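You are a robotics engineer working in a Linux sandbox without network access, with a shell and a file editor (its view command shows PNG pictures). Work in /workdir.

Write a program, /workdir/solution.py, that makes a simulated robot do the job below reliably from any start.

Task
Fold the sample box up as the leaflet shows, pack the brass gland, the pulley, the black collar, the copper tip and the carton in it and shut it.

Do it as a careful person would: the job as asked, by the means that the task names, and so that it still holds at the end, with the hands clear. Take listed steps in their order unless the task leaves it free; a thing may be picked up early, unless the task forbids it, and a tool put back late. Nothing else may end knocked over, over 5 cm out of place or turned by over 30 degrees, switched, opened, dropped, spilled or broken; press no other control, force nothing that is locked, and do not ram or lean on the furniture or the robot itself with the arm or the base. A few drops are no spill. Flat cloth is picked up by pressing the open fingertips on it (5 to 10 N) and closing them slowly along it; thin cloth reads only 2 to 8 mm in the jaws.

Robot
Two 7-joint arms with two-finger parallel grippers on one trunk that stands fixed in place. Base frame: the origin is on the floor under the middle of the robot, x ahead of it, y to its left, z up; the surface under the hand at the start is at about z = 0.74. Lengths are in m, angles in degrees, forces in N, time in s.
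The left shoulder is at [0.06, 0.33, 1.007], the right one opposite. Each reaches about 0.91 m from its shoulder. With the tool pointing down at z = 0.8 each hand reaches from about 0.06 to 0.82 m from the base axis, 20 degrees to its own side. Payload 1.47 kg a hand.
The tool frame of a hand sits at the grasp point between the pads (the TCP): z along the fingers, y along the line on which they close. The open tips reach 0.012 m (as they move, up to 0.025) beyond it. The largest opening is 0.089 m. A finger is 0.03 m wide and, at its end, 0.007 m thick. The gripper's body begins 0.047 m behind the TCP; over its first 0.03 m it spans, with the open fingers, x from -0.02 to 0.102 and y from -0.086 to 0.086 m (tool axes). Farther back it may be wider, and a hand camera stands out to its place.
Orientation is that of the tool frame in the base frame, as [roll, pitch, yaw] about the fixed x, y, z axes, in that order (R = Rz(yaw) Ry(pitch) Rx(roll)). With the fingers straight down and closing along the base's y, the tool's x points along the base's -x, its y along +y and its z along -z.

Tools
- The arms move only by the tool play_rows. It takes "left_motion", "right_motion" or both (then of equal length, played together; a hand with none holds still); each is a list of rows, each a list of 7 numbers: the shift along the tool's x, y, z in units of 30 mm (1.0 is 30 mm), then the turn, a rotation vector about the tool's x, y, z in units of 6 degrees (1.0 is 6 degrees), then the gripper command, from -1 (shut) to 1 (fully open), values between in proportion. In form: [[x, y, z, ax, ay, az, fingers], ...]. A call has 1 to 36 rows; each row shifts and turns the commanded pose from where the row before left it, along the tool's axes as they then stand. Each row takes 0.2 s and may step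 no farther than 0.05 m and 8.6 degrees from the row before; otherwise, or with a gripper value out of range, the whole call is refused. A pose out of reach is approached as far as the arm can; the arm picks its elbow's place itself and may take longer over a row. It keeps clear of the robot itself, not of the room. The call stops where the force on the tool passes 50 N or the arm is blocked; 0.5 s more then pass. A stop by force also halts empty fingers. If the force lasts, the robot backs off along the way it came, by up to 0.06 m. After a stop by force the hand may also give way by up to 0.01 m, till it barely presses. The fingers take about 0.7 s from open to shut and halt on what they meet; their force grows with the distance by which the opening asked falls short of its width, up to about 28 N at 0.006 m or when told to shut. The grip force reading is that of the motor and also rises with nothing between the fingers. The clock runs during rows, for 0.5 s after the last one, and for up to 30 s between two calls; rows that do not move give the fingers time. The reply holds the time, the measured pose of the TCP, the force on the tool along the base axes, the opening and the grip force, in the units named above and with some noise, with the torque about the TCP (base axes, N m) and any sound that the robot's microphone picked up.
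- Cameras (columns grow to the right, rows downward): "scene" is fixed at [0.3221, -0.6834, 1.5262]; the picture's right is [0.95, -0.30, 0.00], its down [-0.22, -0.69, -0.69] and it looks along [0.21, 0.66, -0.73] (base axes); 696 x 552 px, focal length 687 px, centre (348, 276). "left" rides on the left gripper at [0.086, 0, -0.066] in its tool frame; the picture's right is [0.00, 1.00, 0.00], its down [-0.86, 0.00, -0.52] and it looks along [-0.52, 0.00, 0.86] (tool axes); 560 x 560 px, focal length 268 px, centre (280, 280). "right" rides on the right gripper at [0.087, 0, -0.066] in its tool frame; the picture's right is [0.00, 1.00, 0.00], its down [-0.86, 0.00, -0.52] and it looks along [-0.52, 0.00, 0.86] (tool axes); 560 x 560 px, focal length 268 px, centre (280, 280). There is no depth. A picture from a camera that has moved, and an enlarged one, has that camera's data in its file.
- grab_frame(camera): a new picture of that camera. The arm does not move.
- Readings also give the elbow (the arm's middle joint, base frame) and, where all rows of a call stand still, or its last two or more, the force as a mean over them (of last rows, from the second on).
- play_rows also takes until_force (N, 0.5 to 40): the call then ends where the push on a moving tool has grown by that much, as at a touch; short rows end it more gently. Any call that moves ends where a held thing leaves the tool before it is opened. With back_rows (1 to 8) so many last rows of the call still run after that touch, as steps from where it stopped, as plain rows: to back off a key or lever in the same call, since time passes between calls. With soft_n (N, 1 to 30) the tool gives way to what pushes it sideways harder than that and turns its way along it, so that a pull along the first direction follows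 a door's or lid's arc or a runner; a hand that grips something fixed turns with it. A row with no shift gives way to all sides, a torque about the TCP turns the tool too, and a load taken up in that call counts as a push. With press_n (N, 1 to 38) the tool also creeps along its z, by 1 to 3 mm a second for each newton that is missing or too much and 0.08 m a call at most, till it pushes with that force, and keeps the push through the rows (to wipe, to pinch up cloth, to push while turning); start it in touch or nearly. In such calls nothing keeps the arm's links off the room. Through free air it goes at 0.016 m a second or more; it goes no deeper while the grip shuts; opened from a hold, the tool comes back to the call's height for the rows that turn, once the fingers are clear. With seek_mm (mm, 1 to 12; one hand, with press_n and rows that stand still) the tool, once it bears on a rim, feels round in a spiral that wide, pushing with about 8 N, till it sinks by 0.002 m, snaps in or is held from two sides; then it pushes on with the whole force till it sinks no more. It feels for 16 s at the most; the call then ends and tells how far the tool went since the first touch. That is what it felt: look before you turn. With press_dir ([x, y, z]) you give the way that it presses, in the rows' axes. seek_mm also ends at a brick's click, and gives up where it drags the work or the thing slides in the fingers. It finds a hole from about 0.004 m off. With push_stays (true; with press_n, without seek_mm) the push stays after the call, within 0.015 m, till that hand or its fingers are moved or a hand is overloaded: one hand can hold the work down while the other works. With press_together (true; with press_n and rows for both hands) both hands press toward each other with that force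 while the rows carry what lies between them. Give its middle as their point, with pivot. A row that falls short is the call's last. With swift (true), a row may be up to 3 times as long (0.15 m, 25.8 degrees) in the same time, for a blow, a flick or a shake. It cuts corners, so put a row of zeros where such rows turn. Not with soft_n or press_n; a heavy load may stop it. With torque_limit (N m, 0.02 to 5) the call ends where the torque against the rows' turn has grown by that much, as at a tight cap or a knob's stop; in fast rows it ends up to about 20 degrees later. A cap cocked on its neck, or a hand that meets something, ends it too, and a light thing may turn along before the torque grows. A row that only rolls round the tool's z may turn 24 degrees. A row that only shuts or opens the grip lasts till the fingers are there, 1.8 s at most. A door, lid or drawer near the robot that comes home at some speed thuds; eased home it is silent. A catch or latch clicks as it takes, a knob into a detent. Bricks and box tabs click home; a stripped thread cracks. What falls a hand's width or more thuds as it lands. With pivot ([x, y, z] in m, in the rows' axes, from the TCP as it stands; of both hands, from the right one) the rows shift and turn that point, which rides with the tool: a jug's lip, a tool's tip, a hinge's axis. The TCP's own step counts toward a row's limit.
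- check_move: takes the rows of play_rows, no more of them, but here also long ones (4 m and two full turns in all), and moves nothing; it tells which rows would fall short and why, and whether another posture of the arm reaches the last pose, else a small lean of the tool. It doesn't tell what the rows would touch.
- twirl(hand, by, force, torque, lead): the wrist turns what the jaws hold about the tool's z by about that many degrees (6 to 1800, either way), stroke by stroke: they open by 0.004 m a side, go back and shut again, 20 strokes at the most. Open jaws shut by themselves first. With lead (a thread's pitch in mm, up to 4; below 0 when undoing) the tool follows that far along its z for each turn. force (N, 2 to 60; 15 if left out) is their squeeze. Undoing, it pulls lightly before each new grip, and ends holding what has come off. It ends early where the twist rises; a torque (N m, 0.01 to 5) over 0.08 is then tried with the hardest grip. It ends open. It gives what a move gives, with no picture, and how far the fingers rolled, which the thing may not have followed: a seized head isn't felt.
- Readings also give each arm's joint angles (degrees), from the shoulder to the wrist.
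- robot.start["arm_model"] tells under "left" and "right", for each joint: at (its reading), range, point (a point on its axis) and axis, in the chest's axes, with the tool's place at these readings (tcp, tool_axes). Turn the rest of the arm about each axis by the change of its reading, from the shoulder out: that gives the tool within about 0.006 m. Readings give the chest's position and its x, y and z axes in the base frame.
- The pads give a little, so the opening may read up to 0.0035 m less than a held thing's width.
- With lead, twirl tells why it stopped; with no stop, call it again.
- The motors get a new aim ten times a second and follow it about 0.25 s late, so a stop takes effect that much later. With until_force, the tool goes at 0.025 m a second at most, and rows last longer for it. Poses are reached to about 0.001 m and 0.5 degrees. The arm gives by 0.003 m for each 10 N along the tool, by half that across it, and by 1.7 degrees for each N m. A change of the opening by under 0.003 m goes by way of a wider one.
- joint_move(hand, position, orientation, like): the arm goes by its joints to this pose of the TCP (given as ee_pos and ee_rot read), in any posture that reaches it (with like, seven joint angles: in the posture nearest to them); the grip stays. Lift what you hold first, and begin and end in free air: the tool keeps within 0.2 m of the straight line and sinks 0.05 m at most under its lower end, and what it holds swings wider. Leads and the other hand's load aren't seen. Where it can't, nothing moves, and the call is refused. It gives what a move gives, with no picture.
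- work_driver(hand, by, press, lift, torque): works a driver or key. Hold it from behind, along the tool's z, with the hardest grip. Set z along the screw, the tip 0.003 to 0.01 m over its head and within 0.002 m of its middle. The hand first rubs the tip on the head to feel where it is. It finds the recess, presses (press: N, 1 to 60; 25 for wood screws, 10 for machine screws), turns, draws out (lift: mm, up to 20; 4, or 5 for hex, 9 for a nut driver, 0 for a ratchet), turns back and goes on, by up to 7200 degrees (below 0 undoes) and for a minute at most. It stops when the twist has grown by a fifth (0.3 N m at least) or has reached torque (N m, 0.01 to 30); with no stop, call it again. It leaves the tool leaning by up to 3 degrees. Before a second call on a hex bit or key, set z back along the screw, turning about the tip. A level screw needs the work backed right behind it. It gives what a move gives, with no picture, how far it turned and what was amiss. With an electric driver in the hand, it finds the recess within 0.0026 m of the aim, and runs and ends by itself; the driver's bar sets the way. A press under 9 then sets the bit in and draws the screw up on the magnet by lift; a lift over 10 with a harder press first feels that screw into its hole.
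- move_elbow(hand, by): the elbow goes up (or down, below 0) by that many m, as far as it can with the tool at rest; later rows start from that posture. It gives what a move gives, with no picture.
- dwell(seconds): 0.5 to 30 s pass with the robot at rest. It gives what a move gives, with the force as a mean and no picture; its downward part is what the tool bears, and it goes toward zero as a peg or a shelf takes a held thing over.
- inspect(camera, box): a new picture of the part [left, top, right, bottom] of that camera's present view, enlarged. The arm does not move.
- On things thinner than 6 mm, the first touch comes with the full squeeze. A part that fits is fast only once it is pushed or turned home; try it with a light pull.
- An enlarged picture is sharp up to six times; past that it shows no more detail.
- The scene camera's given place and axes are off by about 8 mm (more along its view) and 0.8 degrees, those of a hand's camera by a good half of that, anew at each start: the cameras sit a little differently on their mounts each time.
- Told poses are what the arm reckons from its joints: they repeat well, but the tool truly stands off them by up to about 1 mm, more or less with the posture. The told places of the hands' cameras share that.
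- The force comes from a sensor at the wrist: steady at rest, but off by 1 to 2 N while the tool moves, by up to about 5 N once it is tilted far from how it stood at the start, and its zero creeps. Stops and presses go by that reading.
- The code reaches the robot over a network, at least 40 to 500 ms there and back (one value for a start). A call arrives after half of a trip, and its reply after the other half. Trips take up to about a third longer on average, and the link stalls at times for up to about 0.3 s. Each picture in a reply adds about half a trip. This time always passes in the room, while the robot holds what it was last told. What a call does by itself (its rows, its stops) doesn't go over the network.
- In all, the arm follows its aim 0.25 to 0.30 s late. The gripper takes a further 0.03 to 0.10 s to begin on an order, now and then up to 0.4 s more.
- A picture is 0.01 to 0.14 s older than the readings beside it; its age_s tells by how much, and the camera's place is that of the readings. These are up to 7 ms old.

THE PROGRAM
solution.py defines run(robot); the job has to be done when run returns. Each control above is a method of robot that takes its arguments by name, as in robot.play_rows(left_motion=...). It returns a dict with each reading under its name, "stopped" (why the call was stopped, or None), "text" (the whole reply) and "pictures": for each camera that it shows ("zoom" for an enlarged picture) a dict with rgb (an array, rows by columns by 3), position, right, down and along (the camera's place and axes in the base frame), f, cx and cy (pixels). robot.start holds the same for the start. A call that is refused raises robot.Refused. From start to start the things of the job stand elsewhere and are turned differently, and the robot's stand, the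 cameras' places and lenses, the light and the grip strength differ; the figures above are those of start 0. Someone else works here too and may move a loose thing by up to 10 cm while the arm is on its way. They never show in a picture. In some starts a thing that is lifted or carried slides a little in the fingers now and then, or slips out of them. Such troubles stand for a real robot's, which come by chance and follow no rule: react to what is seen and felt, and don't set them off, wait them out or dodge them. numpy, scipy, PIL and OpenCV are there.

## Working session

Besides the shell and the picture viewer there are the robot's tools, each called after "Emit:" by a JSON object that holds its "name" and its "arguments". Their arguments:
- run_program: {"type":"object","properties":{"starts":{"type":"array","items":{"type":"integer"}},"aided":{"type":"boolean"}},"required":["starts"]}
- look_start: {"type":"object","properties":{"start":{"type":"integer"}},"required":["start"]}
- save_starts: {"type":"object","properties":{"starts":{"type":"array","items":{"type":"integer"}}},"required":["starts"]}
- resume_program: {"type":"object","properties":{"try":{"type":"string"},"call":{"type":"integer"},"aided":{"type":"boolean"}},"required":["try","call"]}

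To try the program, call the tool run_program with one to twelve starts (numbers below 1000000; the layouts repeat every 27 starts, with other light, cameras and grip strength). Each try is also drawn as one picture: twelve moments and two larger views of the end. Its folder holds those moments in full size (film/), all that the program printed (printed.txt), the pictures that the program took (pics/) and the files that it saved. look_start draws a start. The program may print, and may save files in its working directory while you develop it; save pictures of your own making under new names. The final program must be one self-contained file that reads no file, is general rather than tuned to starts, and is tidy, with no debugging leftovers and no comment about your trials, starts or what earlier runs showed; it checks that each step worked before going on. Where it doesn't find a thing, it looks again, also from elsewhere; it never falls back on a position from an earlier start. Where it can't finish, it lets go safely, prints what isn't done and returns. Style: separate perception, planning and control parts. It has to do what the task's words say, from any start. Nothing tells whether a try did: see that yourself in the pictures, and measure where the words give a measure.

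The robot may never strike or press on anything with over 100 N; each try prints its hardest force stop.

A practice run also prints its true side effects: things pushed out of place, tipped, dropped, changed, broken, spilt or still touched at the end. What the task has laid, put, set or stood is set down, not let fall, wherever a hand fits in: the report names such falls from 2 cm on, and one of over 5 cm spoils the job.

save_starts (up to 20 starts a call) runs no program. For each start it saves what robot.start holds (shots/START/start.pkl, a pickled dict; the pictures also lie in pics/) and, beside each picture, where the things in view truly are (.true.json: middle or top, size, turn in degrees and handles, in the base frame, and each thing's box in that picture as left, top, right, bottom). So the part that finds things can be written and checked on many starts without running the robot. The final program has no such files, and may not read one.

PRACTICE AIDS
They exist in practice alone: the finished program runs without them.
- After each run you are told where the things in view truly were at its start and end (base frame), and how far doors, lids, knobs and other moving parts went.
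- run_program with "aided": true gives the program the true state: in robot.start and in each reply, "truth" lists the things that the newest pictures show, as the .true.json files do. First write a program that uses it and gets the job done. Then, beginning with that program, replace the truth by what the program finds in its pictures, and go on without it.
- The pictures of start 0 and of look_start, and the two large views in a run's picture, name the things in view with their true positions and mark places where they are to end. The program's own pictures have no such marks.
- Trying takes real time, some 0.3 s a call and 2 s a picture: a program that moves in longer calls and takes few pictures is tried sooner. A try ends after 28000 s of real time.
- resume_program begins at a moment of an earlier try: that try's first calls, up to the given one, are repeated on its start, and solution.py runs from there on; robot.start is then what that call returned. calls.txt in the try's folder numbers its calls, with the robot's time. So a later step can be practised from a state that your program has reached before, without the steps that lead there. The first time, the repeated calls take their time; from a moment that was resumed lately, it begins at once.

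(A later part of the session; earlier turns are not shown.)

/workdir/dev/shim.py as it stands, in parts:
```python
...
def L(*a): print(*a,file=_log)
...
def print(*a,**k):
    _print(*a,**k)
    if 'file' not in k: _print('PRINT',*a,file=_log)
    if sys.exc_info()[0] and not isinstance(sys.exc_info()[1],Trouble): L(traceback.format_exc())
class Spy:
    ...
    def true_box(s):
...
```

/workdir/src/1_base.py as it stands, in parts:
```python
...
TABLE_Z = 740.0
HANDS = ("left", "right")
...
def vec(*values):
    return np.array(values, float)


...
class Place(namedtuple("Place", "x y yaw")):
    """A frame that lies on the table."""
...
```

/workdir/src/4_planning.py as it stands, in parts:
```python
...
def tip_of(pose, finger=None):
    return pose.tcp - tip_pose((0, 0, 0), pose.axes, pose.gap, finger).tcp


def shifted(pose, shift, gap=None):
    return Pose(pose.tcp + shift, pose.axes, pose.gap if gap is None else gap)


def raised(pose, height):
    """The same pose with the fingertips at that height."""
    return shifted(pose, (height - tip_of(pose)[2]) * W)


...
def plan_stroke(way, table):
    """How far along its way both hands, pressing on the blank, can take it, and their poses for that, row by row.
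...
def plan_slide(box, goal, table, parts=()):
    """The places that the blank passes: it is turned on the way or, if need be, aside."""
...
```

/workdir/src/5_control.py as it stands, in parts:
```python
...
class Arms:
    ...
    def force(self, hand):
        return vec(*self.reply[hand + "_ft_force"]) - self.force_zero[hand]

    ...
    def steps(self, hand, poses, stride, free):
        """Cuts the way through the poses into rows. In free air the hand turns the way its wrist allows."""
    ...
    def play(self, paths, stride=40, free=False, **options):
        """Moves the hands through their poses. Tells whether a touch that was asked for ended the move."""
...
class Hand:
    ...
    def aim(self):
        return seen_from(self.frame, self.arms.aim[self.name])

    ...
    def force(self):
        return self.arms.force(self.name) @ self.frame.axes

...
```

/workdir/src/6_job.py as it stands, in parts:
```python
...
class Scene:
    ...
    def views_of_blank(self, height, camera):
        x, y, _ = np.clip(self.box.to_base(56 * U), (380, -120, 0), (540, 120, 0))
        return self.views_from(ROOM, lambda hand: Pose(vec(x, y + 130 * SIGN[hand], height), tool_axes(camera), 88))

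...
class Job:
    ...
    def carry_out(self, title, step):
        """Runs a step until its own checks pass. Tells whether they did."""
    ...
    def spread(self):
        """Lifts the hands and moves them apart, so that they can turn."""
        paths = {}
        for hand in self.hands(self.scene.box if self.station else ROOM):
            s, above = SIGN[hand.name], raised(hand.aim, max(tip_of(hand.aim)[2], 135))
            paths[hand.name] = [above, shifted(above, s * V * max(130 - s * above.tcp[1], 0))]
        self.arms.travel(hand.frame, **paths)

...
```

Emit:
{"name": "run_program", "arguments": {"starts": [80,108], "aided": true}}

```text
start 80: the program ran to its end; ended at 133 s after 72 calls; force stops 0; side effects: none; picture: runs/118_start80/film.png
truly, at the start (base frame, m): sample box middle [0.543, -0.082, 0.741], turned -69.0 degrees; brass gland middle [0.575, 0.136, 0.753], turned -2.0 degrees; sample box inside top [0.544, -0.081, 0.743], turned -69.0 degrees; pulley middle [0.639, 0.248, 0.75], turned -28.0 degrees; black collar middle [0.672, 0.139, 0.749], turned 113.0 degrees; copper tip middle [0.51, -0.294, 0.755], turned -1.0 degrees; carton middle [0.702, -0.254, 0.751], turned -69.0 degrees; sample box left side middle [0.503, 0.02, 0.741], turned to 0.0 degrees (shut 90.0, open 0.0); sample box left front ear middle [0.416, -0.014, 0.741], turned to -0.0 degrees (shut 90.0, open 0.0); sample box inner wall middle [0.409, -0.133, 0.741], turned to -0.0 degrees (shut 90.0, open 0.0); sample box wall top middle [0.433, -0.124, 0.741], turned to -0.0 degrees (shut 90.0, open 0.0); sample box right front ear middle [0.494, -0.217, 0.741], turned to -0.0 degrees (shut 90.0, open 0.0); sample box front wall middle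 [0.457, -0.115, 0.741], turned to -0.0 degrees (shut 90.0, open 0.0); sample box left back ear middle [0.589, 0.053, 0.741], turned to 0.0 degrees (shut 90.0, open 0.0); sample box right side middle [0.582, -0.184, 0.741], turned to 0.0 degrees (shut 90.0, open 0.0); sample box left lid wing middle [0.676, 0.076, 0.741], turned to 0.0 degrees (shut 90.0, open 0.0)
truly, at the end (base frame, m): sample box middle [0.611, -0.014, 0.742], turned -90.0 degrees; brass gland middle [0.543, 0.428, 0.753], turned -2.0 degrees; sample box inside top [0.613, -0.014, 0.743], turned -90.0 degrees; pulley middle [0.642, 0.428, 0.75], turned -29.0 degrees; black collar middle [0.602, 0.519, 0.749], turned 114.0 degrees; copper tip middle [0.51, -0.294, 0.755], turned -1.0 degrees; carton middle [0.702, -0.254, 0.751], turned -69.0 degrees; sample box left side middle [0.611, 0.095, 0.742], turned to 0.0 degrees (shut 90.0, open 0.0); sample box right side middle [0.611, -0.123, 0.742], turned to -0.0 degrees (shut 90.0, open 0.0); sample box left back ear middle [0.702, 0.095, 0.742], turned to 0.2 degrees (shut 90.0, open 0.0); sample box right back ear middle [0.702, -0.123, 0.742], turned to 0.5 degrees (shut 90.0, open 0.0); sample box right front ear middle [0.516, -0.123, 0.742], turned to 0.7 degrees (shut 90.0, open 0.0); sample box left front ear middle [0.517, 0.095, 0.742], turned to 0.5 degrees (shut 90.0, open 0.0); sample box left lid wing middle [0.792, 0.085, 0.742], turned to 0.0 degrees (shut 90.0, open 0.0); sample box right lid wing middle [0.792, -0.113, 0.742], turned to 0.0 degrees (shut 90.0, open 0.0); sample box back wall middle [0.703, -0.014, 0.742], turned to -0.0 degrees (shut 90.0, open 0.0)
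truly, parts that move: sample box left side turns from 90 (shut) to 0 (open) degrees: 0 at the start, 0 to 0 on the way, 0 at the end; sample box left front ear turns from 90 (shut) to 0 (open) degrees: -0 at the start, -0 to 0.5 on the way, 0.5 at the end; sample box inner wall turns from 90 (shut) to 0 (open) degrees: -0 at the start, -0 to -0 on the way, -0 at the end; sample box wall top turns from 90 (shut) to 0 (open) degrees: -0 at the start, -0 to -0 on the way, -0 at the end; sample box right front ear turns from 90 (shut) to 0 (open) degrees: -0 at the start, -0 to 0.7 on the way, 0.7 at the end; sample box front wall turns from 90 (shut) to 0 (open) degrees: -0 at the start, -0 to 0.2 on the way, 0.2 at the end; sample box left back ear turns from 90 (shut) to 0 (open) degrees: 0 at the start, 0 to 0.2 on the way, 0.2 at the end; sample box right side turns from 90 (shut) to 0 (open) degrees: 0 at the start, 0 to 0 on the way, -0 at the end
reached 2

start 108: the program ran to its end; ended at 83 s after 46 calls; force stops 0; side effects: none; picture: runs/118_start108/film.png
truly, at the start (base frame, m): sample box middle [0.448, 0.136, 0.741], turned -84.0 degrees; brass gland middle [0.527, 0.443, 0.753], turned -139.0 degrees; sample box inside top [0.449, 0.136, 0.743], turned -84.0 degrees; pulley middle [0.398, 0.518, 0.75], turned -86.0 degrees; black collar middle [0.461, 0.326, 0.749], turned 138.0 degrees; copper tip middle [0.463, -0.158, 0.755], turned -115.0 degrees; carton middle [0.54, -0.308, 0.751], turned -103.0 degrees; sample box right front ear middle [0.366, 0.018, 0.741], turned to -0.0 degrees (shut 90.0, open 0.0); sample box left side middle [0.436, 0.245, 0.741], turned to 0.0 degrees (shut 90.0, open 0.0); sample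 box left back ear middle [0.527, 0.254, 0.741], turned to 0.0 degrees (shut 90.0, open 0.0); sample box right side middle [0.46, 0.028, 0.741], turned to 0.0 degrees (shut 90.0, open 0.0); sample box left front ear middle [0.342, 0.234, 0.741], turned to -0.0 degrees (shut 90.0, open 0.0); sample box left lid wing middle [0.617, 0.254, 0.741], turned to 0.0 degrees (shut 90.0, open 0.0); sample box front wall middle [0.356, 0.126, 0.741], turned to -0.0 degrees (shut 90.0, open 0.0); sample box right back ear middle [0.55, 0.038, 0.741], turned to 0.0 degrees (shut 90.0, open 0.0); sample box wall top middle [0.331, 0.123, 0.741], turned to -0.0 degrees (shut 90.0, open 0.0)
truly, at the end (base frame, m): sample box middle [0.464, 0.187, 0.742], turned -90.0 degrees; brass gland middle [0.527, 0.443, 0.753], turned -139.0 degrees; sample box inside top [0.465, 0.187, 0.743], turned -90.0 degrees; pulley middle [0.398, 0.518, 0.75], turned -86.0 degrees; black collar middle [0.42, 0.422, 0.749], turned 136.0 degrees; copper tip middle [0.463, -0.158, 0.755], turned -115.0 degrees; carton middle [0.54, -0.308, 0.751], turned -103.0 degrees; sample box right side middle [0.463, 0.078, 0.741], turned to -0.0 degrees (shut 90.0, open 0.0); sample box left side middle [0.464, 0.296, 0.741], turned to -0.0 degrees (shut 90.0, open 0.0); sample box right back ear middle [0.554, 0.077, 0.742], turned to 0.5 degrees (shut 90.0, open 0.0); sample box left back ear middle [0.556, 0.295, 0.742], turned to 0.4 degrees (shut 90.0, open 0.0); sample box left front ear middle [0.37, 0.297, 0.742], turned to 0.3 degrees (shut 90.0, open 0.0); sample box right front ear middle [0.369, 0.079, 0.742], turned to 0.2 degrees (shut 90.0, open 0.0); sample box right lid wing middle [0.644,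 0.087, 0.742], turned to 0.0 degrees (shut 90.0, open 0.0); sample box back wall middle [0.555, 0.186, 0.741], turned to -0.0 degrees (shut 90.0, open 0.0); sample box left lid wing middle [0.645, 0.284, 0.742], turned to 0.0 degrees (shut 90.0, open 0.0)
truly, parts that move: sample box right front ear turns from 90 (shut) to 0 (open) degrees: -0 at the start, -0 to 0.2 on the way, 0.2 at the end; sample box left side turns from 90 (shut) to 0 (open) degrees: 0 at the start, 0 to 0 on the way, -0 at the end; sample box left back ear turns from 90 (shut) to 0 (open) degrees: 0 at the start, 0 to 0.4 on the way, 0.4 at the end; sample box right side turns from 90 (shut) to 0 (open) degrees: 0 at the start, 0 to 0 on the way, -0 at the end; sample box left front ear turns from 90 (shut) to 0 (open) degrees: -0 at the start, -0 to 0.3 on the way, 0.3 at the end; sample box left lid wing turns from 90 (shut) to 0 (open) degrees: 0 at the start, 0 to 0 on the way, 0 at the end; sample box front wall turns from 90 (shut) to 0 (open) degrees: -0 at the start, -0 to -0 on the way, 0 at the end; sample box right back ear turns from 90 (shut) to 0 (open) degrees: 0 at the start, 0 to 0.5 on the way, 0.5 at the end
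reached 2
```

```bash
cd /workdir; grep -n "suppress\|except" src/*.py; for s in 80 108; do echo == $s; paste <(head -90 runs/117_start$s/calls.txt) runs/118_start$s/calls.txt | awk '{print $1,$2,$4,"|",$6,$8}' | sed -n '30,75p' | tr '\n' ';'; echo; cut -c1-220 runs/118_start$s/log.txt | tail -22; done
```

```text
src/1_base.py:9:from contextlib import contextmanager, suppress
src/5_control.py:82:            except self.robot.Refused as refusal:
src/5_control.py:223:        except OutOfReach:
src/6_job.py:36:        with suppress(OutOfReach):
src/6_job.py:175:            except Exception as trouble:
src/6_job.py:188:        except Exception as trouble:
src/6_job.py:292:            with suppress(Trouble):
src/6_job.py:403:            with suppress(OutOfReach):
src/6_job.py:439:        with suppress(OutOfReach):
== 80
30 59.8 grab_frame | 59.8 grab_frame;31 60.9 play_rows | 61.0 play_rows;32 63.4 play_rows | 63.7 play_rows;33 64.6 play_rows | 64.9 play_rows;34 65.6 play_rows | 65.9 play_rows;35 66.8 play_rows | 67.1 play_rows;36 69.8 play_rows | 69.4 play_rows;37 72.8 play_rows | 72.5 play_rows;38 75.0 play_rows | 73.7 play_rows;39 76.2 play_rows | 74.9 play_rows;40 77.4 play_rows | 76.1 play_rows;41 79.1 play_rows | 78.1 play_rows;42 82.0 play_rows | 80.9 play_rows;43 82.1 grab_frame | 81.0 grab_frame;44 83.0 play_rows | 82.0 play_rows;45 85.5 play_rows | 84.5 play_rows;46 87.4 play_rows | 86.5 play_rows;47 88.4 play_rows | 87.5 play_rows;48 89.6 play_rows | 88.8 play_rows;49 92.3 play_rows | 91.5 play_rows;50 95.4 play_rows | 94.6 play_rows;51 96.6 play_rows | 95.8 play_rows;52 97.8 play_rows | 97.0 play_rows;53 99.0 play_rows | 98.2 play_rows;54 100.8 play_rows | 100.2 play_rows;55 104.0 play_rows | 104.2 play_rows;56 104.0 grab_frame | 104.3 grab_frame;57 104.2 grab_frame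 | 104.4 grab_frame;58 107.1 play_rows | 109.1 play_rows;59 109.0 play_rows | 111.1 play_rows;60 111.0 play_rows | 113.1 play_rows;61 116.8 play_rows | 118.8 play_rows;62 117.7 play_rows | 119.6 play_rows;63 119.5 play_rows | 121.4 play_rows;64 120.9 play_rows | 123.0 play_rows;65 121.0 grab_frame | 123.1 grab_frame;66 121.1 grab_frame | 123.3 grab_frame;67 123.6 play_rows | 126.8 play_rows;68 125.5 play_rows | 126.8 grab_frame;69 127.5 play_rows | 127.0 grab_frame;70 128.7 play_rows | 132.4 play_rows;71 129.5 play_rows | 132.6 grab_frame;72 131.2 play_rows | 132.7 grab_frame;73 132.5 play_rows |  ;74 132.5 grab_frame |  ;75 132.7 grab_frame |  ;
49 92s L(602,519,59)g37.5 J[3,32,-25,101,17,51,-75]    box(0,-1;-0.2) held[-0.1 -0.  -3.4] t0 
50 95s L(603,518,5)g37.2 J[1,37,-22,102,19,44,-77] touch   box(0,-1;-0.2) held[-1.  -0.  -3.6] t0 
51 96s L(603,518,6)g43.7 J[1,37,-22,102,19,44,-77]    box(0,-1;-0.2)  
52 97s L(602,518,36)g43.7 J[1,34,-24,102,18,48,-75]    box(0,-1;-0.2)  
53 98s L(602,518,101)g43.7 J[2,28,-25,100,14,56,-73]    box(0,-1;-0.2)  
54 100s L(602,518,135)g43.7 J[2,26,-26,97,12,60,-72] R(340,-400,179)g62.7 J[13,-39,-24,152,-17,65,1]    box(0,-1;-0.2)  
55 104s L(540,70,217)g87.6 J[43,15,-17,98,5,67,25] R(539,-191,217)g87.6 J[28,6,-12,110,2,64,15]    box(0,-1;-0.2)  
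   FIT True a [0.63, 0.63] [543.1 -81.2  21.6] {}  box(-0,-1;-0.6)
58 109s L(541,30,38)g0.0 J[44,31,-14,104,10,46,40] R(544,-195,38)g0.0 J[25,20,-10,120,5,40,-2]    box(-0,-1;-0.5)  
59 111s L(541,33,6)g0.0 J[44,34,-13,105,11,42,39] R(545,-195,5)g0.0 J[26,25,-11,121,8,36,-4]    box(-0,-1;-0.5)  
60 113s L(542,32,3)g0.0 F(-4,2,12) J[44,35,-13,105,11,42,39] R(546,-195,2)g0.0 F(-3,-2,11) J[26,25,-11,121,8,35,-4]  P12  box(-0,-1;-0.4)  
61 119s L(657,96,3)g0.0 F(-3,-1,10) J[27,47,-8,82,8,51,9] R(576,-113,3)g0.0 F(-1,-4,11) J[35,34,-13,107,10,41,23]  P12  box(88,37;-21.8)  
62 120s L(656,99,10)g0.0 J[27,46,-8,83,8,52,9] R(573,-112,10)g0.0 J[35,32,-13,107,10,42,24]    box(88,37;-21.6)  
63 121s L(656,131,133)g0.0 J[25,35,-10,81,6,65,8] R(573,-130,135)g0.0 J[35,20,-15,104,6,57,24]    box(-1,-4;0.0)  
64 123s L(539,119,217)g87.6 J[33,10,-10,104,2,66,23] R(540,-140,216)g87.9 J[35,9,-14,106,2,65,20]    box(-1,-4;0.0)  
   FIT True a [0.78] [609.9 -14.2  -0.4] {}  box(1,0;0.4)
67 127s L(641,101,127)g87.6 J[38,37,-22,83,14,64,103] R(639,-129,128)g87.9 J[39,35,-26,87,16,62,100]    box(1,0;0.4)  
70 132s L(641,136,127)g87.6 J[10,32,11,88,-7,60,-68] R(639,-164,128)g87.9 J[11,30,7,91,-4,59,-72]    box(1,0;0.4)  
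   FIT True a [0.7, 0.7] [610.7 -13.7  -0.1] {}  box(0,-0;0.1)
   CAL [610.9 -12.4  -0.2] n708 a0.82 [2.74, -1.51, 5.79, 0.06, 0.57, -0.1, -1.01, -1.01, 0.84, -0.28, 0.15, 0.22]
## 2 end (resume at call 72)
PRINT reached 2
== 108
30 58.1 grab_frame | 58.8 grab_frame;31 58.2 grab_frame | 58.9 grab_frame;32 60.4 play_rows | 61.8 play_rows;33 62.3 play_rows | 63.9 play_rows;34 64.3 play_rows | 65.9 play_rows;35 65.9 play_rows | 68.7 play_rows;36 66.7 play_rows | 69.5 play_rows;37 68.9 play_rows | 72.0 play_rows;38 70.5 play_rows | 73.6 play_rows;39 70.6 grab_frame | 73.6 grab_frame;40 70.8 grab_frame | 73.8 grab_frame;41 73.3 play_rows | 77.4 play_rows;42 75.2 play_rows | 77.5 grab_frame;43 77.2 play_rows | 77.7 grab_frame;44 79.6 play_rows | 83.1 play_rows;45 80.5 play_rows | 83.2 grab_frame;46 82.9 play_rows | 83.3 grab_frame;47 84.5 play_rows |  ;48 84.5 grab_frame |  ;49 84.7 grab_frame |  ;50 88.2 play_rows |  ;51 88.2 grab_frame |  ;52 88.3 grab_frame |  ;53 93.8 play_rows |  ;54 93.9 grab_frame |  ;55 94.0 grab_frame |  ;56 99.3 play_rows |  ;57 100.3 play_rows |  ;58 102.1 play_rows |  ;59 104.3 play_rows |  ;60 105.4 play_rows |  ;61 106.4 play_rows |  ;62 109.1 play_rows |  ;63 109.9 play_rows |  ;64 111.3 play_rows |  ;65 113.1 play_rows |  ;66 114.5 play_rows |  ;67 115.9 play_rows |  ;68 117.2 play_rows |  ;69 118.6 play_rows |  ;70 119.6 play_rows |  ;71 120.4 play_rows |  ;72 124.0 play_rows |  ;73 125.8 play_rows |  ;74 127.8 play_rows |  ;75 129.2 play_rows |  ;
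23 47s L(420,422,59)g37.1 J[-27,-4,12,148,2,36,-16]    box(2,-0;-0.3) held[-0.2  0.2 -4. ] t0 
24 50s L(421,423,5)g36.7 J[-26,6,12,149,-3,25,-12] touch   box(2,-0;-0.3) held[-0.8  1.  -4.4] t0 
25 51s L(421,423,5)g43.3 J[-26,6,12,149,-3,25,-12]    box(2,-0;-0.3)  
26 52s L(420,422,36)g43.3 J[-26,0,12,149,0,31,-14]    box(2,-0;-0.3)  
27 54s L(421,422,101)g43.3 F(0,0,2) J[-26,-10,11,146,3,44,-17]    box(2,-0;-0.3)  
28 56s L(421,423,134)g43.3 J[-25,-14,11,143,3,50,-17] R(340,-400,180)g62.0 J[-15,-36,2,153,1,62,-15]    box(2,-0;-0.3)  
29 59s L(501,250,217)g87.7 J[-15,-4,25,121,2,63,9] R(501,-9,217)g88.1 J[6,17,34,98,-10,68,43]    box(2,-0;-0.3)  
   FIT True a [0.76] [446.2 137.2   6.5] {}  box(2,-1;-0.3)
32 62s L(474,247,37)g0.0 J[-13,8,24,139,-6,34,19] R(418,27,38)g0.0 J[13,24,33,119,-20,42,56]    box(2,-1;-0.3)  
33 64s L(474,247,6)g0.0 J[-12,14,22,139,-11,29,22] R(418,27,6)g0.0 J[15,28,30,120,-23,38,58]    box(2,-1;-0.3)  
34 66s L(474,247,2)g0.0 F(-4,1,12) J[-11,14,22,139,-11,28,23] R(419,27,3)g0.0 F(-4,-4,11) J[15,29,30,119,-24,38,58]  P12  box(2,-1;-0.4)  
35 69s L(504,298,2)g0.0 F(-2,-4,10) J[-17,18,20,134,-12,30,9] R(423,89,3)g0.0 F(-0,-4,11) J[24,36,27,108,-24,42,68]  P12  box(23,47;-6.8)  
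36 70s L(502,301,11)g0.0 J[-18,16,21,134,-11,31,8] R(421,88,11)g0.0 J[24,34,28,108,-23,44,68]    box(23,47;-6.8)  
37 72s L(502,300,136)g0.0 J[-20,0,23,129,0,51,0] R(420,-130,136)g0.0 J[3,-7,26,135,4,51,30]    box(4,-3;-0.3)  
38 74s L(516,250,218)g87.7 J[-16,-2,26,118,0,64,10] R(516,-10,217)g88.5 J[11,19,28,95,-10,69,41]    box(4,-3;-0.3)  
   FIT True a [0.88] [461.8 187.6  -0.2] {}  box(2,-1;-0.1)
41 77s L(492,302,128)g87.7 J[-19,0,23,132,0,48,94] R(491,73,128)g88.5 J[30,29,16,94,-9,59,139]    box(2,-1;0.0)  
44 83s L(492,338,128)g87.7 J[-18,0,17,133,0,48,-91] R(492,38,127)g88.5 J[0,33,49,100,-28,61,-31]    box(2,-1;0.0)  
   FIT True a [0.73] [462.4 187.5  -0.2] {}  box(2,-1;0.1)
   CAL [462.7 186.7  -0.3] n744 a0.83 [-1.73, -4.53, 2.45, -0.24, 0.1, 0.23, -4.76, 0.03, -0.93, -0.11, 0.41, 0.02]
## 2 end (resume at call 46)
PRINT reached 2
```

```bash
cd /workdir; cat > solution.py <<'EOF'
def run(robot):
    print(robot.start["text"][:1800])
EOF
```

```text
(no output)
```

Emit:
{"name": "resume_program", "arguments": {"try": "117_start108", "call": 35}}

```text
start 108: the program ran to its end; ended at 66 s after 0 calls; force stops 1, the hardest at 50 N; side effects: sample box right side is still touched; sample box left side is still touched; picture: runs/119_start108/film.png
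truly, at the start (base frame, m): sample box middle [0.448, 0.136, 0.741], turned -84.0 degrees; brass gland middle [0.527, 0.443, 0.753], turned -139.0 degrees; sample box inside top [0.449, 0.136, 0.743], turned -84.0 degrees; pulley middle [0.398, 0.518, 0.75], turned -86.0 degrees; black collar middle [0.461, 0.326, 0.749], turned 138.0 degrees; copper tip middle [0.463, -0.158, 0.755], turned -115.0 degrees; carton middle [0.54, -0.308, 0.751], turned -103.0 degrees; sample box right front ear middle [0.366, 0.018, 0.741], turned to -0.0 degrees (shut 90.0, open 0.0); sample box left side middle [0.436, 0.245, 0.741], turned to 0.0 degrees (shut 90.0, open 0.0); sample box left back ear middle [0.527, 0.254, 0.741], turned to 0.0 degrees (shut 90.0, open 0.0); sample box right side middle [0.46, 0.028, 0.741], turned to 0.0 degrees (shut 90.0, open 0.0); sample box left front ear middle [0.342, 0.234, 0.741], turned to -0.0 degrees (shut 90.0, open 0.0); sample box left lid wing middle [0.617, 0.254, 0.741], turned to 0.0 degrees (shut 90.0, open 0.0); sample box front wall middle [0.356, 0.126, 0.741], turned to -0.0 degrees (shut 90.0, open 0.0); sample box right back ear middle [0.55, 0.038, 0.741], turned to 0.0 degrees (shut 90.0, open 0.0); sample box wall top middle [0.331, 0.123, 0.741], turned to -0.0 degrees (shut 90.0, open 0.0)
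truly, at the end (base frame, m): sample box middle [0.454, 0.149, 0.742], turned -86.0 degrees; brass gland middle [0.527, 0.443, 0.753], turned -139.0 degrees; sample box inside top [0.456, 0.149, 0.743], turned -86.0 degrees; pulley middle [0.398, 0.518, 0.75], turned -86.0 degrees; black collar middle [0.419, 0.421, 0.749], turned 135.0 degrees; sample box left side middle [0.446, 0.258, 0.742], turned to -0.0 degrees (shut 90.0, open 0.0); sample box right side middle [0.462, 0.04, 0.741], turned to 0.0 degrees (shut 90.0, open 0.0); sample box right front ear middle [0.368, 0.033, 0.742], turned to 0.3 degrees (shut 90.0, open 0.0); sample box left back ear middle [0.537, 0.264, 0.742], turned to 0.7 degrees (shut 90.0, open 0.0); sample box front wall middle [0.363, 0.142, 0.742], turned to 0.2 degrees (shut 90.0, open 0.0); sample box back wall middle [0.546, 0.156, 0.742], turned to 0.0 degrees (shut 90.0, open 0.0); sample box wall top middle [0.337, 0.14, 0.742], turned to -0.0 degrees (shut 90.0, open 0.0); sample box left front ear middle [0.352, 0.251, 0.742], turned to 0.2 degrees (shut 90.0, open 0.0); sample box right back ear middle [0.553, 0.047, 0.742], turned to 0.2 degrees (shut 90.0, open 0.0); sample box left lid wing middle [0.627, 0.261, 0.742], turned to 0.0 degrees (shut 90.0, open 0.0); sample box inner wall middle [0.311, 0.138, 0.742], turned to -0.0 degrees (shut 90.0, open 0.0)
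truly, parts that move: sample box right front ear turns from 90 (shut) to 0 (open) degrees: -0 at the start, -0 to 0.3 on the way, 0.3 at the end; sample box left side turns from 90 (shut) to 0 (open) degrees: 0 at the start, 0 to 0 on the way, -0 at the end; sample box left back ear turns from 90 (shut) to 0 (open) degrees: 0 at the start, 0 to 0.7 on the way, 0.7 at the end; sample box right side turns from 90 (shut) to 0 (open) degrees: 0 at the start, 0 to 0 on the way, 0 at the end; sample box left front ear turns from 90 (shut) to 0 (open) degrees: -0 at the start, -0 to 0.2 on the way, 0.2 at the end; sample box left lid wing turns from 90 (shut) to 0 (open) degrees: 0 at the start, 0 to 0 on the way, 0 at the end; sample box front wall turns from 90 (shut) to 0 (open) degrees: -0 at the start, -0 to 0.2 on the way, 0.2 at the end; sample box right back ear turns from 90 (shut) to 0 (open) degrees: 0 at the start, 0 to 0.2 on the way, 0.2 at the end
time_s: 65.9
left_ee_pos: [0.4833, 0.2577, 0.7668]
left_ee_rot: [179.8, 0.1, 1.6]
left_ft_force: [0.3, -0.1, 0.2]
left_torque: [0.0, 0.05, 0.0]
left_finger_gap: 0.0
left_gripper_force: 21.7
left_joint angles: [-12.6, 15.3, 21.3, 137.3, -11.0, 28.9, 19.3]
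left_elbow: [0.1849, 0.3391, 1.2771]
right_ee_pos: [0.4214, 0.0415, 0.7674]
right_ee_rot: [179.8, 0.0, 1.8]
right_ft_force: [0.3, 0.1, 0.8]
right_torque: [-0.02, 0.02, 0.0]
right_finger_gap: 0.0
right_gripper_force: 22.4
right_joint angles: [17.4, 30.4, 29.4, 116.4, -23.5, 39.0, 60.3]
right_elbow: [0.232, -0.2491, 1.236]
left joints allow a turn about the tool's z of: [230.0, -170.0]
right joints allow a turn about the tool's z of: [170.0, -260.0]
chest position: [0.0001, 0.0003, 1.0069]
chest axes: [[1.0, 0.0001, -0.0001], [-0.0001, 1.0, -0.0001], [0.0001, 0.0001, 1.0]]
stops so far: 1, the hardest at 50 N
stopped in row 6 (left hand): the force on the tool passed its limit at 50 N (the readings are from after the stop); the commanded pose is now the measured one
```

Emit:
{"name": "resume_program", "arguments": {"try": "117_start80", "call": 61}}

```text
start 80: the program ran to its end; ended at 117 s after 0 calls; force stops 1, the hardest at 50 N; side effects: sample box right side is still touched; sample box left side is still touched; picture: runs/120_start80/film.png
truly, at the start (base frame, m): sample box middle [0.543, -0.082, 0.741], turned -69.0 degrees; brass gland middle [0.575, 0.136, 0.753], turned -2.0 degrees; sample box inside top [0.544, -0.081, 0.743], turned -69.0 degrees; pulley middle [0.639, 0.248, 0.75], turned -28.0 degrees; black collar middle [0.672, 0.139, 0.749], turned 113.0 degrees; copper tip middle [0.51, -0.294, 0.755], turned -1.0 degrees; carton middle [0.702, -0.254, 0.751], turned -69.0 degrees; sample box left side middle [0.503, 0.02, 0.741], turned to 0.0 degrees (shut 90.0, open 0.0); sample box left front ear middle [0.416, -0.014, 0.741], turned to -0.0 degrees (shut 90.0, open 0.0); sample box inner wall middle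 [0.409, -0.133, 0.741], turned to -0.0 degrees (shut 90.0, open 0.0); sample box wall top middle [0.433, -0.124, 0.741], turned to -0.0 degrees (shut 90.0, open 0.0); sample box right front ear middle [0.494, -0.217, 0.741], turned to -0.0 degrees (shut 90.0, open 0.0); sample box front wall middle [0.457, -0.115, 0.741], turned to -0.0 degrees (shut 90.0, open 0.0); sample box left back ear middle [0.589, 0.053, 0.741], turned to 0.0 degrees (shut 90.0, open 0.0); sample box right side middle [0.582, -0.184, 0.741], turned to 0.0 degrees (shut 90.0, open 0.0); sample box left lid wing middle [0.676, 0.076, 0.741], turned to 0.0 degrees (shut 90.0, open 0.0)
truly, at the end (base frame, m): sample box middle [0.61, -0.019, 0.742], turned -89.0 degrees; brass gland middle [0.543, 0.427, 0.753], turned -2.0 degrees; sample box inside top [0.611, -0.019, 0.743], turned -89.0 degrees; pulley middle [0.642, 0.428, 0.75], turned -29.0 degrees; black collar middle [0.591, 0.519, 0.749], turned 112.0 degrees; copper tip middle [0.51, -0.294, 0.755], turned -1.0 degrees; carton middle [0.702, -0.254, 0.751], turned -69.0 degrees; sample box right side middle [0.611, -0.128, 0.742], turned to 0.0 degrees (shut 90.0, open 0.0); sample box left side middle [0.608, 0.09, 0.741], turned to -0.0 degrees (shut 90.0, open 0.0); sample box left back ear middle [0.699, 0.091, 0.742], turned to 0.6 degrees (shut 90.0, open 0.0); sample box right front ear middle [0.517, -0.13, 0.742], turned to 0.2 degrees (shut 90.0, open 0.0); sample box front wall middle [0.518, -0.021, 0.742], turned to 0.1 degrees (shut 90.0, open 0.0); sample box back wall middle [0.701, -0.018, 0.742], turned to -0.0 degrees (shut 90.0, open 0.0); sample box wall top middle [0.492, -0.021, 0.742], turned to -0.0 degrees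 (shut 90.0, open 0.0); sample box right back ear middle [0.703, -0.126, 0.742], turned to 0.8 degrees (shut 90.0, open 0.0); sample box left lid wing middle [0.789, 0.083, 0.742], turned to 0.0 degrees (shut 90.0, open 0.0)
truly, parts that move: sample box left side turns from 90 (shut) to 0 (open) degrees: 0 at the start, 0 to 0 on the way, -0 at the end; sample box left front ear turns from 90 (shut) to 0 (open) degrees: -0 at the start, -0 to 0.1 on the way, 0.1 at the end; sample box inner wall turns from 90 (shut) to 0 (open) degrees: -0 at the start, -0 to -0 on the way, -0 at the end; sample box wall top turns from 90 (shut) to 0 (open) degrees: -0 at the start, -0 to -0 on the way, -0 at the end; sample box right front ear turns from 90 (shut) to 0 (open) degrees: -0 at the start, -0 to 0.2 on the way, 0.2 at the end; sample box front wall turns from 90 (shut) to 0 (open) degrees: -0 at the start, -0 to 0.1 on the way, 0.1 at the end; sample box left back ear turns from 90 (shut) to 0 (open) degrees: 0 at the start, 0 to 0.6 on the way, 0.6 at the end; sample box right side turns from 90 (shut) to 0 (open) degrees: 0 at the start, 0 to 0 on the way, 0 at the end
time_s: 116.8
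left_ee_pos: [0.6514, 0.0916, 0.7675]
left_ee_rot: [179.4, -0.3, -6.5]
left_ft_force: [0.4, 0.6, 0.9]
left_torque: [0.01, 0.06, 0.0]
left_finger_gap: 0.0
left_gripper_force: 22.3
left_joint angles: [25.6, 46.0, -4.9, 83.8, 5.3, 50.0, 12.3]
left_elbow: [0.285, 0.2271, 1.173]
right_ee_pos: [0.5724, -0.1189, 0.7671]
right_ee_rot: [179.8, -0.1, -6.5]
right_ft_force: [0.2, 0.0, 0.9]
right_torque: [0.01, 0.06, 0.0]
right_finger_gap: 0.0
right_gripper_force: 21.4
right_joint angles: [34.5, 32.8, -13.0, 108.1, 10.5, 40.3, 22.0]
right_elbow: [0.233, -0.2259, 1.2261]
left joints allow a turn about the tool's z of: [210.0, -180.0]
right joints allow a turn about the tool's z of: [180.0, -240.0]
chest position: [-0.0001, 0.0001, 1.007]
chest axes: [[1.0, 0.0, 0.0001], [0.0, 1.0, 0.0], [-0.0001, 0.0, 1.0]]
stops so far: 1, the hardest at 50 N
stopped in row 25 (right hand): the force on the tool passed its limit at 50 N (the readings are from after the stop); the commanded pose is now the measured one
```

```bash
cd /workdir; grep -l "passed its limit" runs/*/log.txt | wc -l; ls runs/*/log.txt | wc -l; grep -H "passed its limit" runs/*/log.txt | grep "P12" | cut -c1-260 | tail -30; cat dev/shim.py | head -90
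```

```text
18
132
runs/095_start15/log.txt:123 270s L(-113,86,3)g0.0 R(1,-105,3)g0.0 stopped in row 23 (left hand): the force on the tool passed its limit at 50 N (the reading P12  box(-46,-13;7.6)  
runs/111_start20/log.txt:48 87s L(450,218,3)g0.0 F(-1,0,1) R(466,-6,3)g0.0 stopped in row 6 (left hand): the force on the tool passed its limit at 50 N (the readings P12  box(6,9;-4.5)  


# ---- dev shim ----
import pickle, os, sys, time, traceback
np.set_printoptions(precision=1,suppress=True,linewidth=220)
_M={}; exec(open('/workdir/dev/model.py').read(),_M) if False else exec(MODEL_SRC,_M)
_log=open('log.txt','w',buffering=1)
def L(*a): print(*a,file=_log)
_print=print
def print(*a,**k):
    _print(*a,**k)
    if 'file' not in k: _print('PRINT',*a,file=_log)
    if sys.exc_info()[0] and not isinstance(sys.exc_info()[1],Trouble): L(traceback.format_exc())
class Spy:
    def __init__(s,r,n): s.r=r; s.n=n; s.start=r.start; s.Refused=r.Refused; s.T={}; s.job=None; s.ways={}; s.seen={}; s.pressing=False; s.see(r.start); s.shown={}
    def see(s,o):
        if o.get('truth'):
            s.T={k:t for k,t in s.T.items() if k=='sample box'}
            for t in o['truth']:
                s.T[t['name']]=t; n=t['name']
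                if n in PARTS or n=='sample box':
                    c=np.array(t['centre'])*1000; old=s.seen.get(n); s.seen[n]=c
                    if old is not None and np.linalg.norm(c-old)>15 and not (s.job and (s.job.arms.carrying==n or n=='sample box' and s.pressing)): L('   MOVED',n,c-old,'tilt',t['tilt'])
    def true_box(s):
        T=s.T; b=T.get('sample box')
        if not b: return None
        yaw=b['yaw']+90
        for n1,n2,k in(('left side','right side',-90),('back wall','front wall',0)):
            if 'sample box '+n1 in T and 'sample box '+n2 in T:
                d=np.array(T['sample box '+n1]['pivot'])-T['sample box '+n2]['pivot']; y=heading(d)+k
                if abs(wrap(y-yaw))<1.2: yaw=yaw+wrap(y-yaw)/2
        return Place(b['centre'][0]*1000,b['centre'][1]*1000,yaw)
    def state(s):
        tb=s.true_box(); sc=s.job.scene; out=''
        if tb and sc.box:
            sh=lambda n:''.join(w[0] for w in n[11:].split())
            now={sh(n):round(t['now']) for n,t in s.T.items() if 'now' in t}
            out=' '.join(f'{k}={v}' for k,v in now.items() if abs(v-s.shown.get(k,0))>=2); s.shown.update({k:v for k,v in now.items() if abs(v-s.shown.get(k,0))>=2})
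            d=sc.box.to_local(tb.to_base(np.zeros(3))); b=s.T['sample box']
            out+=f" box({d[0]:.0f},{d[1]:.0f};{wrap(tb.yaw-sc.box.yaw):.1f}"+(f" tilt{b['tilt']}" if b['tilt'] else '')+')'
        return out
    def joints(s,h,o):
        J=np.array(o[h+'_joint angles']); old=s.shown.get(h,J*0)
        if abs(J[2]-old[2])<30 and not(np.abs(J[[0,2,4,6]]).max()>170 and np.abs(J-old).max()>20): return ''
        s.shown[h]=J; return ' J'+str([round(x) for x in J]).replace(' ','')
    def __getattr__(s,name):
        f=getattr(s.r,name)
        def call(**kw):
            s.n+=1; s.pressing='press_n' in kw or name=='play_rows' and 0<s.job.arms.reply['right_finger_gap']<.02 and s.job.arms.reply['right_gripper_force']>10; o=f(**kw); s.see(o)
            if name=='play_rows':
                a=s.job.arms; fr=s.job.scene.box if s.job.station else ROOM; hs=[h for h in HANDS if h+'_motion' in kw]
                W_={h:s.ways[h] if h in hs else [a.measured(h)] for h in HANDS}; n=max(map(len,W_.values()))
                cl=min(_M['clearance'](*[W_[h][min(k,len(W_[h])-1)] for h in HANDS]) for k in range(n))
                a.reply=o; parts=[]
                for h in hs:
                    H=Hand(a,h,fr); F=H.force
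                    parts.append(f"{h[0].upper()}({','.join('%.0f'%x for x in tip_of(H.pose))})g{H.pose.gap:.1f}"+(f" F({','.join('%.0f'%x for x in F)})" if np.linalg.norm(F)>1.5 else '')+s.joints(h,o))
                extra=[l[:150] for l in o['text'].split('\n') if not re.match(r'(left|right)(_| joints allow)|chest|time_s|stop',l)]
                st=o['stopped'] or ''; st='touch' if 'as much' in st else 'LEFT-TOOL' if 'held thing' in st else st[:90]
                held=''
                if a.carrying in s.T:
                    t=s.T[a.carrying]; P=a.measured(hs[0]); held=f"held{(np.array(t['centre'])*1000-tip_of(P))@P.axes} t{t['tilt']}"
                L(s.n,'%.0fs'%o['time_s'],*parts,st,'P%d'%kw['press_n'] if 'press_n' in kw else '',s.state(),held,*extra,f'!!CLEAR {cl:.0f}' if cl<8 else '')
            elif name in('move_elbow','joint_move'): L(s.n,'%.0fs'%o['time_s'],name,kw['hand'],o[kw['hand']+'_joint angles'],o['stopped'] or '')
            return o
        return call
def _spy_methods():
    wr=within_reach
    def wr2(hand,pose):
        p=wr(hand,pose); a=np.degrees(np.arccos(min(1,p.axes[:,2]@pose.axes[:,2])))
        if a>1: L('   LEAN',hand,round(a))
        return p
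    globals()['within_reach']=wr2
    rows=Arms.rows
    def rows2(self,hand,way): self.robot.ways[hand]=way; return rows(self,hand,way)
    Arms.rows=rows2
    lb=Scene.locate_box
    def lb2(self,views,creases=()):
        _last['ag']=[]; ok=False
        try: lb(self,views,creases); ok=True
        finally: L('   FIT',ok,'a',_last['ag'],vec(*self.box),{k:round(v) for k,v in self.folds.items() if k in self.springy},self.arms.robot.state())
    Scene.locate_box=lb2
    sp_=Scene.spot
    def spot2(self,name,views,near=None):
        ok=sp_(self,name,views,near); sp=self.arms.robot; p=self.parts.get(name); f=_last['fit']; t=sp.T.get(name)
        L('   SPOT',name,ok,ok and vec(*p),'lift %d'%self.lifts[name] if ok and self.lifts[name] else '',f'n{f.count} a{f.agreement:.2f}',*( ['err',vec(p.x-t['centre'][0]*1000,p.y-t['centre'][1]*1000,wrap(p.yaw-t['yaw']-30*('gland' in name),PARTS[name].period or .001)),'tilt',t['tilt']] if t and ok else [])); return ok
    Scene.spot=spot2
_last={}
_fo=fit_outline
def fit_outline(*a,**k): _last['fit']=_fo(*a,**k); return _last['fit']
```

```bash
cd /workdir; sed -n '90,200p' dev/shim.py; cat tools/build.py
```

```text
def fit_outline(*a,**k): _last['fit']=_fo(*a,**k); return _last['fit']
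_fp=fit_part
def fit_part(*a,**k): r=_fp(*a,**k); _last['fit']=r[1]; return r
_sb=sight_box
def sight_box(*a): r=_sb(*a); _last['ag'].append(round(float(r.agreement),2)); return r
_cal=calibrate
def calibrate(views,place,doubt):
    p,f=_cal(views,place,doubt); L('   CAL',vec(*p),f'n{f.count} a{f.agreement:.2f}',np.round(f.values[3:],2).tolist()); return p,f
_spy_methods()
def _dump(job,k):
    sc=job.scene; a=job.arms
    plain=lambda x:{n:tuple(v) for n,v in x.items()}
    st=dict(k=k,n=a.robot.n,aim=plain(a.aim),zero=a.force_zero,eyes={h:vars(e) for h,e in sc.eyes.items()},table=sc.table and tuple(sc.table),box=sc.box and tuple(sc.box),folds=sc.folds,parts=plain(sc.parts),lifts=sc.lifts,fallen=sc.fallen,springy=sc.springy,
        stations=job.stations and [(tuple(s.place),tuple(s.lookout),s.area) for s in job.stations],station=job.station and (tuple(job.station.place),tuple(job.station.lookout),job.station.area),
        extra={n:v for n,v in vars(job).items() if n not in('arms','scene','stations','station')})
    pickle.dump(st,open(f'state{k}.pkl','wb'))
def _load(job,st):
    sc=job.scene; a=job.arms
    a.aim={h:Pose(*v) for h,v in st['aim'].items()}; a.force_zero=st['zero']
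    for h in HANDS: vars(sc.eyes[h]).update({'grey':st['eyes'][h]['table']+(0.3,0.03,0),**st['eyes'][h]} if st['eyes'][h]['table'] is not None else {})
    sc.table=st['table'] and Table(*st['table']); sc.box=st['box'] and Place(*st['box']); sc.folds=st['folds']; sc.parts={n:Place(*v) for n,v in st['parts'].items()}; sc.springy=st['springy']; sc.lifts=st.get('lifts') or {n:0 for n in sc.parts}; sc.fallen=st.get('fallen',set())
    S=lambda s:Station(Place(*s[0]),Lookout(*s[1]) if type(s[1]) is tuple else s[1],s[2])
    job.stations=st['stations'] and [S(s) for s in st['stations']]; job.station=st['station'] and S(st['station']); vars(job).update(st['extra'])
    if job.station: job.station=[s for s in job.stations if s.lookout==job.station.lookout][0]
    if st['k']<14 and job.station and 'left_ee_pos' in a.reply: sc.last_views=[sc.view(h) for h in HANDS]
    if job.stations and type(job.stations[0].lookout) is int:
        k=[s.lookout for s in job.stations].index(job.station.lookout) if job.station else None; old=job.stations
        job.stations=choose_stations(sc.table,old[0].place); job.stations[0]=job.stations[0]._replace(place=old[0].place); job.station=job.station and job.stations[k]
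def run(robot):
    st=pickle.loads(STATE) if STATE else None
    if 'left_ee_pos' not in robot.start: robot.start=robot.dwell(seconds=0.5); st['n']+=1
    spy=Spy(robot,st['n'] if st else 0); job=spy.job=Job(spy); k0=0
    if st: _load(job,st); k0=st['k']
    if 'experiment' in globals():
        k0=experiment(job)
        if k0 is None: return
    steps=job.steps()
    for k in range(k0,min(len(steps),STOP)):
        _dump(job,k); L(f'## {k} {steps[k][0]} (resume at call {spy.n})')
        try: ok=job.carry_out(*steps[k])
        except Exception: L(traceback.format_exc()); raise
        if k==0 and ok: L('   table',vec(*job.scene.table[:4]),'stations',[vec(*s.place) for s in job.stations],'obst',[(o.min(0),o.max(0)) for o in job.scene.table.obstacles])
        if not ok: print('FAILED at',k,steps[k][0]); break
    else: _dump(job,k+1); L(f'## {k+1} end (resume at call {spy.n})'); print('reached',k+1)
    if STOP>len(steps): job.leave()
def snap(job,name,pt=(0,0,30),size=260,cam='scene'):
    from PIL import Image
    r=job.arms.robot; p=r.grab_frame(camera=cam)['pictures'][cam] if cam!='scene' or 'scene' not in _last else _last['scene']; _last[cam]=p
    q=(job.scene.box.to_base(pt)/1000-p['position'])@np.array([p['right'],p['down'],p['along']]).T; c=vec(p['cx'],p['cy'])+p['f']*q[:2]/q[2]; h=p['f']*size/2000/q[2]
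    z=r.inspect(camera=cam,box=[int(np.clip(x,0,550 if cam!="scene" or i%2 else 690)) for i,x in enumerate((c[0]-h,c[1]-h,c[0]+h,c[1]+h))])['pictures']['zoom']; Image.fromarray(z['rgb']).save(name+'.png')
def resync(job,n,hands=HANDS):
    a=job.arms; a.robot.n=n
    for h in hands: a.aim[h]=a.measured(h)
"""build.py final | build.py [stop=N] [from=RUN:STEP] [tries=N] [x=experiment.py]"""
import sys,glob,pickle,os
os.chdir('/workdir')
src=''.join(open(f).read() for f in sorted(glob.glob('src/*.py')))
if sys.argv[1:]!=['final']:
    o=dict(a.split('=') for a in sys.argv[1:]); state=None
    if 'from' in o:
        r,k=o['from'].split(':'); d=glob.glob(f'runs/{r}*')[0]; state=open(f'{d}/state{k}.pkl','rb').read(); print('resume',os.path.basename(d),'call',pickle.loads(state)['n'])
    src+=f"\nMODEL_SRC={open('dev/model.py').read()!r}\nSTATE={state!r}\nSTOP={o.get('stop',99)}\nTRIES={o.get('tries','TRIES')}\n"+open('dev/shim.py').read()
    if 'x' in o: src+=open(o['x']).read()
open('solution.py','w').write(src); compile(src,'solution.py','exec')
```

```bash
cd /workdir; cat > dev/exp.py <<'EOF'
def experiment(job):
    st=job.steps()
    job.carry_out(*st[0]); job.carry_out(*st[1])
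    a=job.arms; sc=job.scene; g=job.stations[0].place; job.station=None
    job.spread(); sc.views_of_blank(230,U)
    for k in range(24):
        var='AB'[(k//2)%2]; s=(-1)**k
        goal=Place(g.x+12*s,g.y+35*s,6*s)
        sc.box=a.robot.true_box()
        try:
            reached,stroke=plan_stroke(plan_slide(sc.box,goal,sc.table,[]),sc.table)
            a.play({n:[raised(p[0],TABLE_Z+38)] for n,p in stroke.items()},45,True)
            a.play({n:[shifted(p[0],3*W)] for n,p in stroke.items()},until_force=4)
            pressing=dict(press_n=12,press_dir=[0,0,1])
            a.play({n:[a.aim[n]]*7 for n in HANDS},**pressing)
            F0=[round(a.force(n)[2]) for n in HANDS]; stop=''
            try:
                a.play({n:[raised(p,tip_of(a.aim[n])[2]) for p in ps] for n,ps in stroke.items()},**(pressing if var=='A' else {}))
            except Trouble as t: stop='STOP '+str(t)[:70]
            F1=[round(a.force(n)[2]) for n in HANDS]
            a.play({n:[shifted(a.aim[n],35*W)] for n in HANDS})
            tb=a.robot.true_box()
            L('RES',var,F0,F1,vec(*tb)-vec(*reached),stop)
        except Trouble as t: L('RES ERR',t)
    job.spread()
EOF
python3 tools/build.py x=dev/exp.py
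```

```text
(no output)
```

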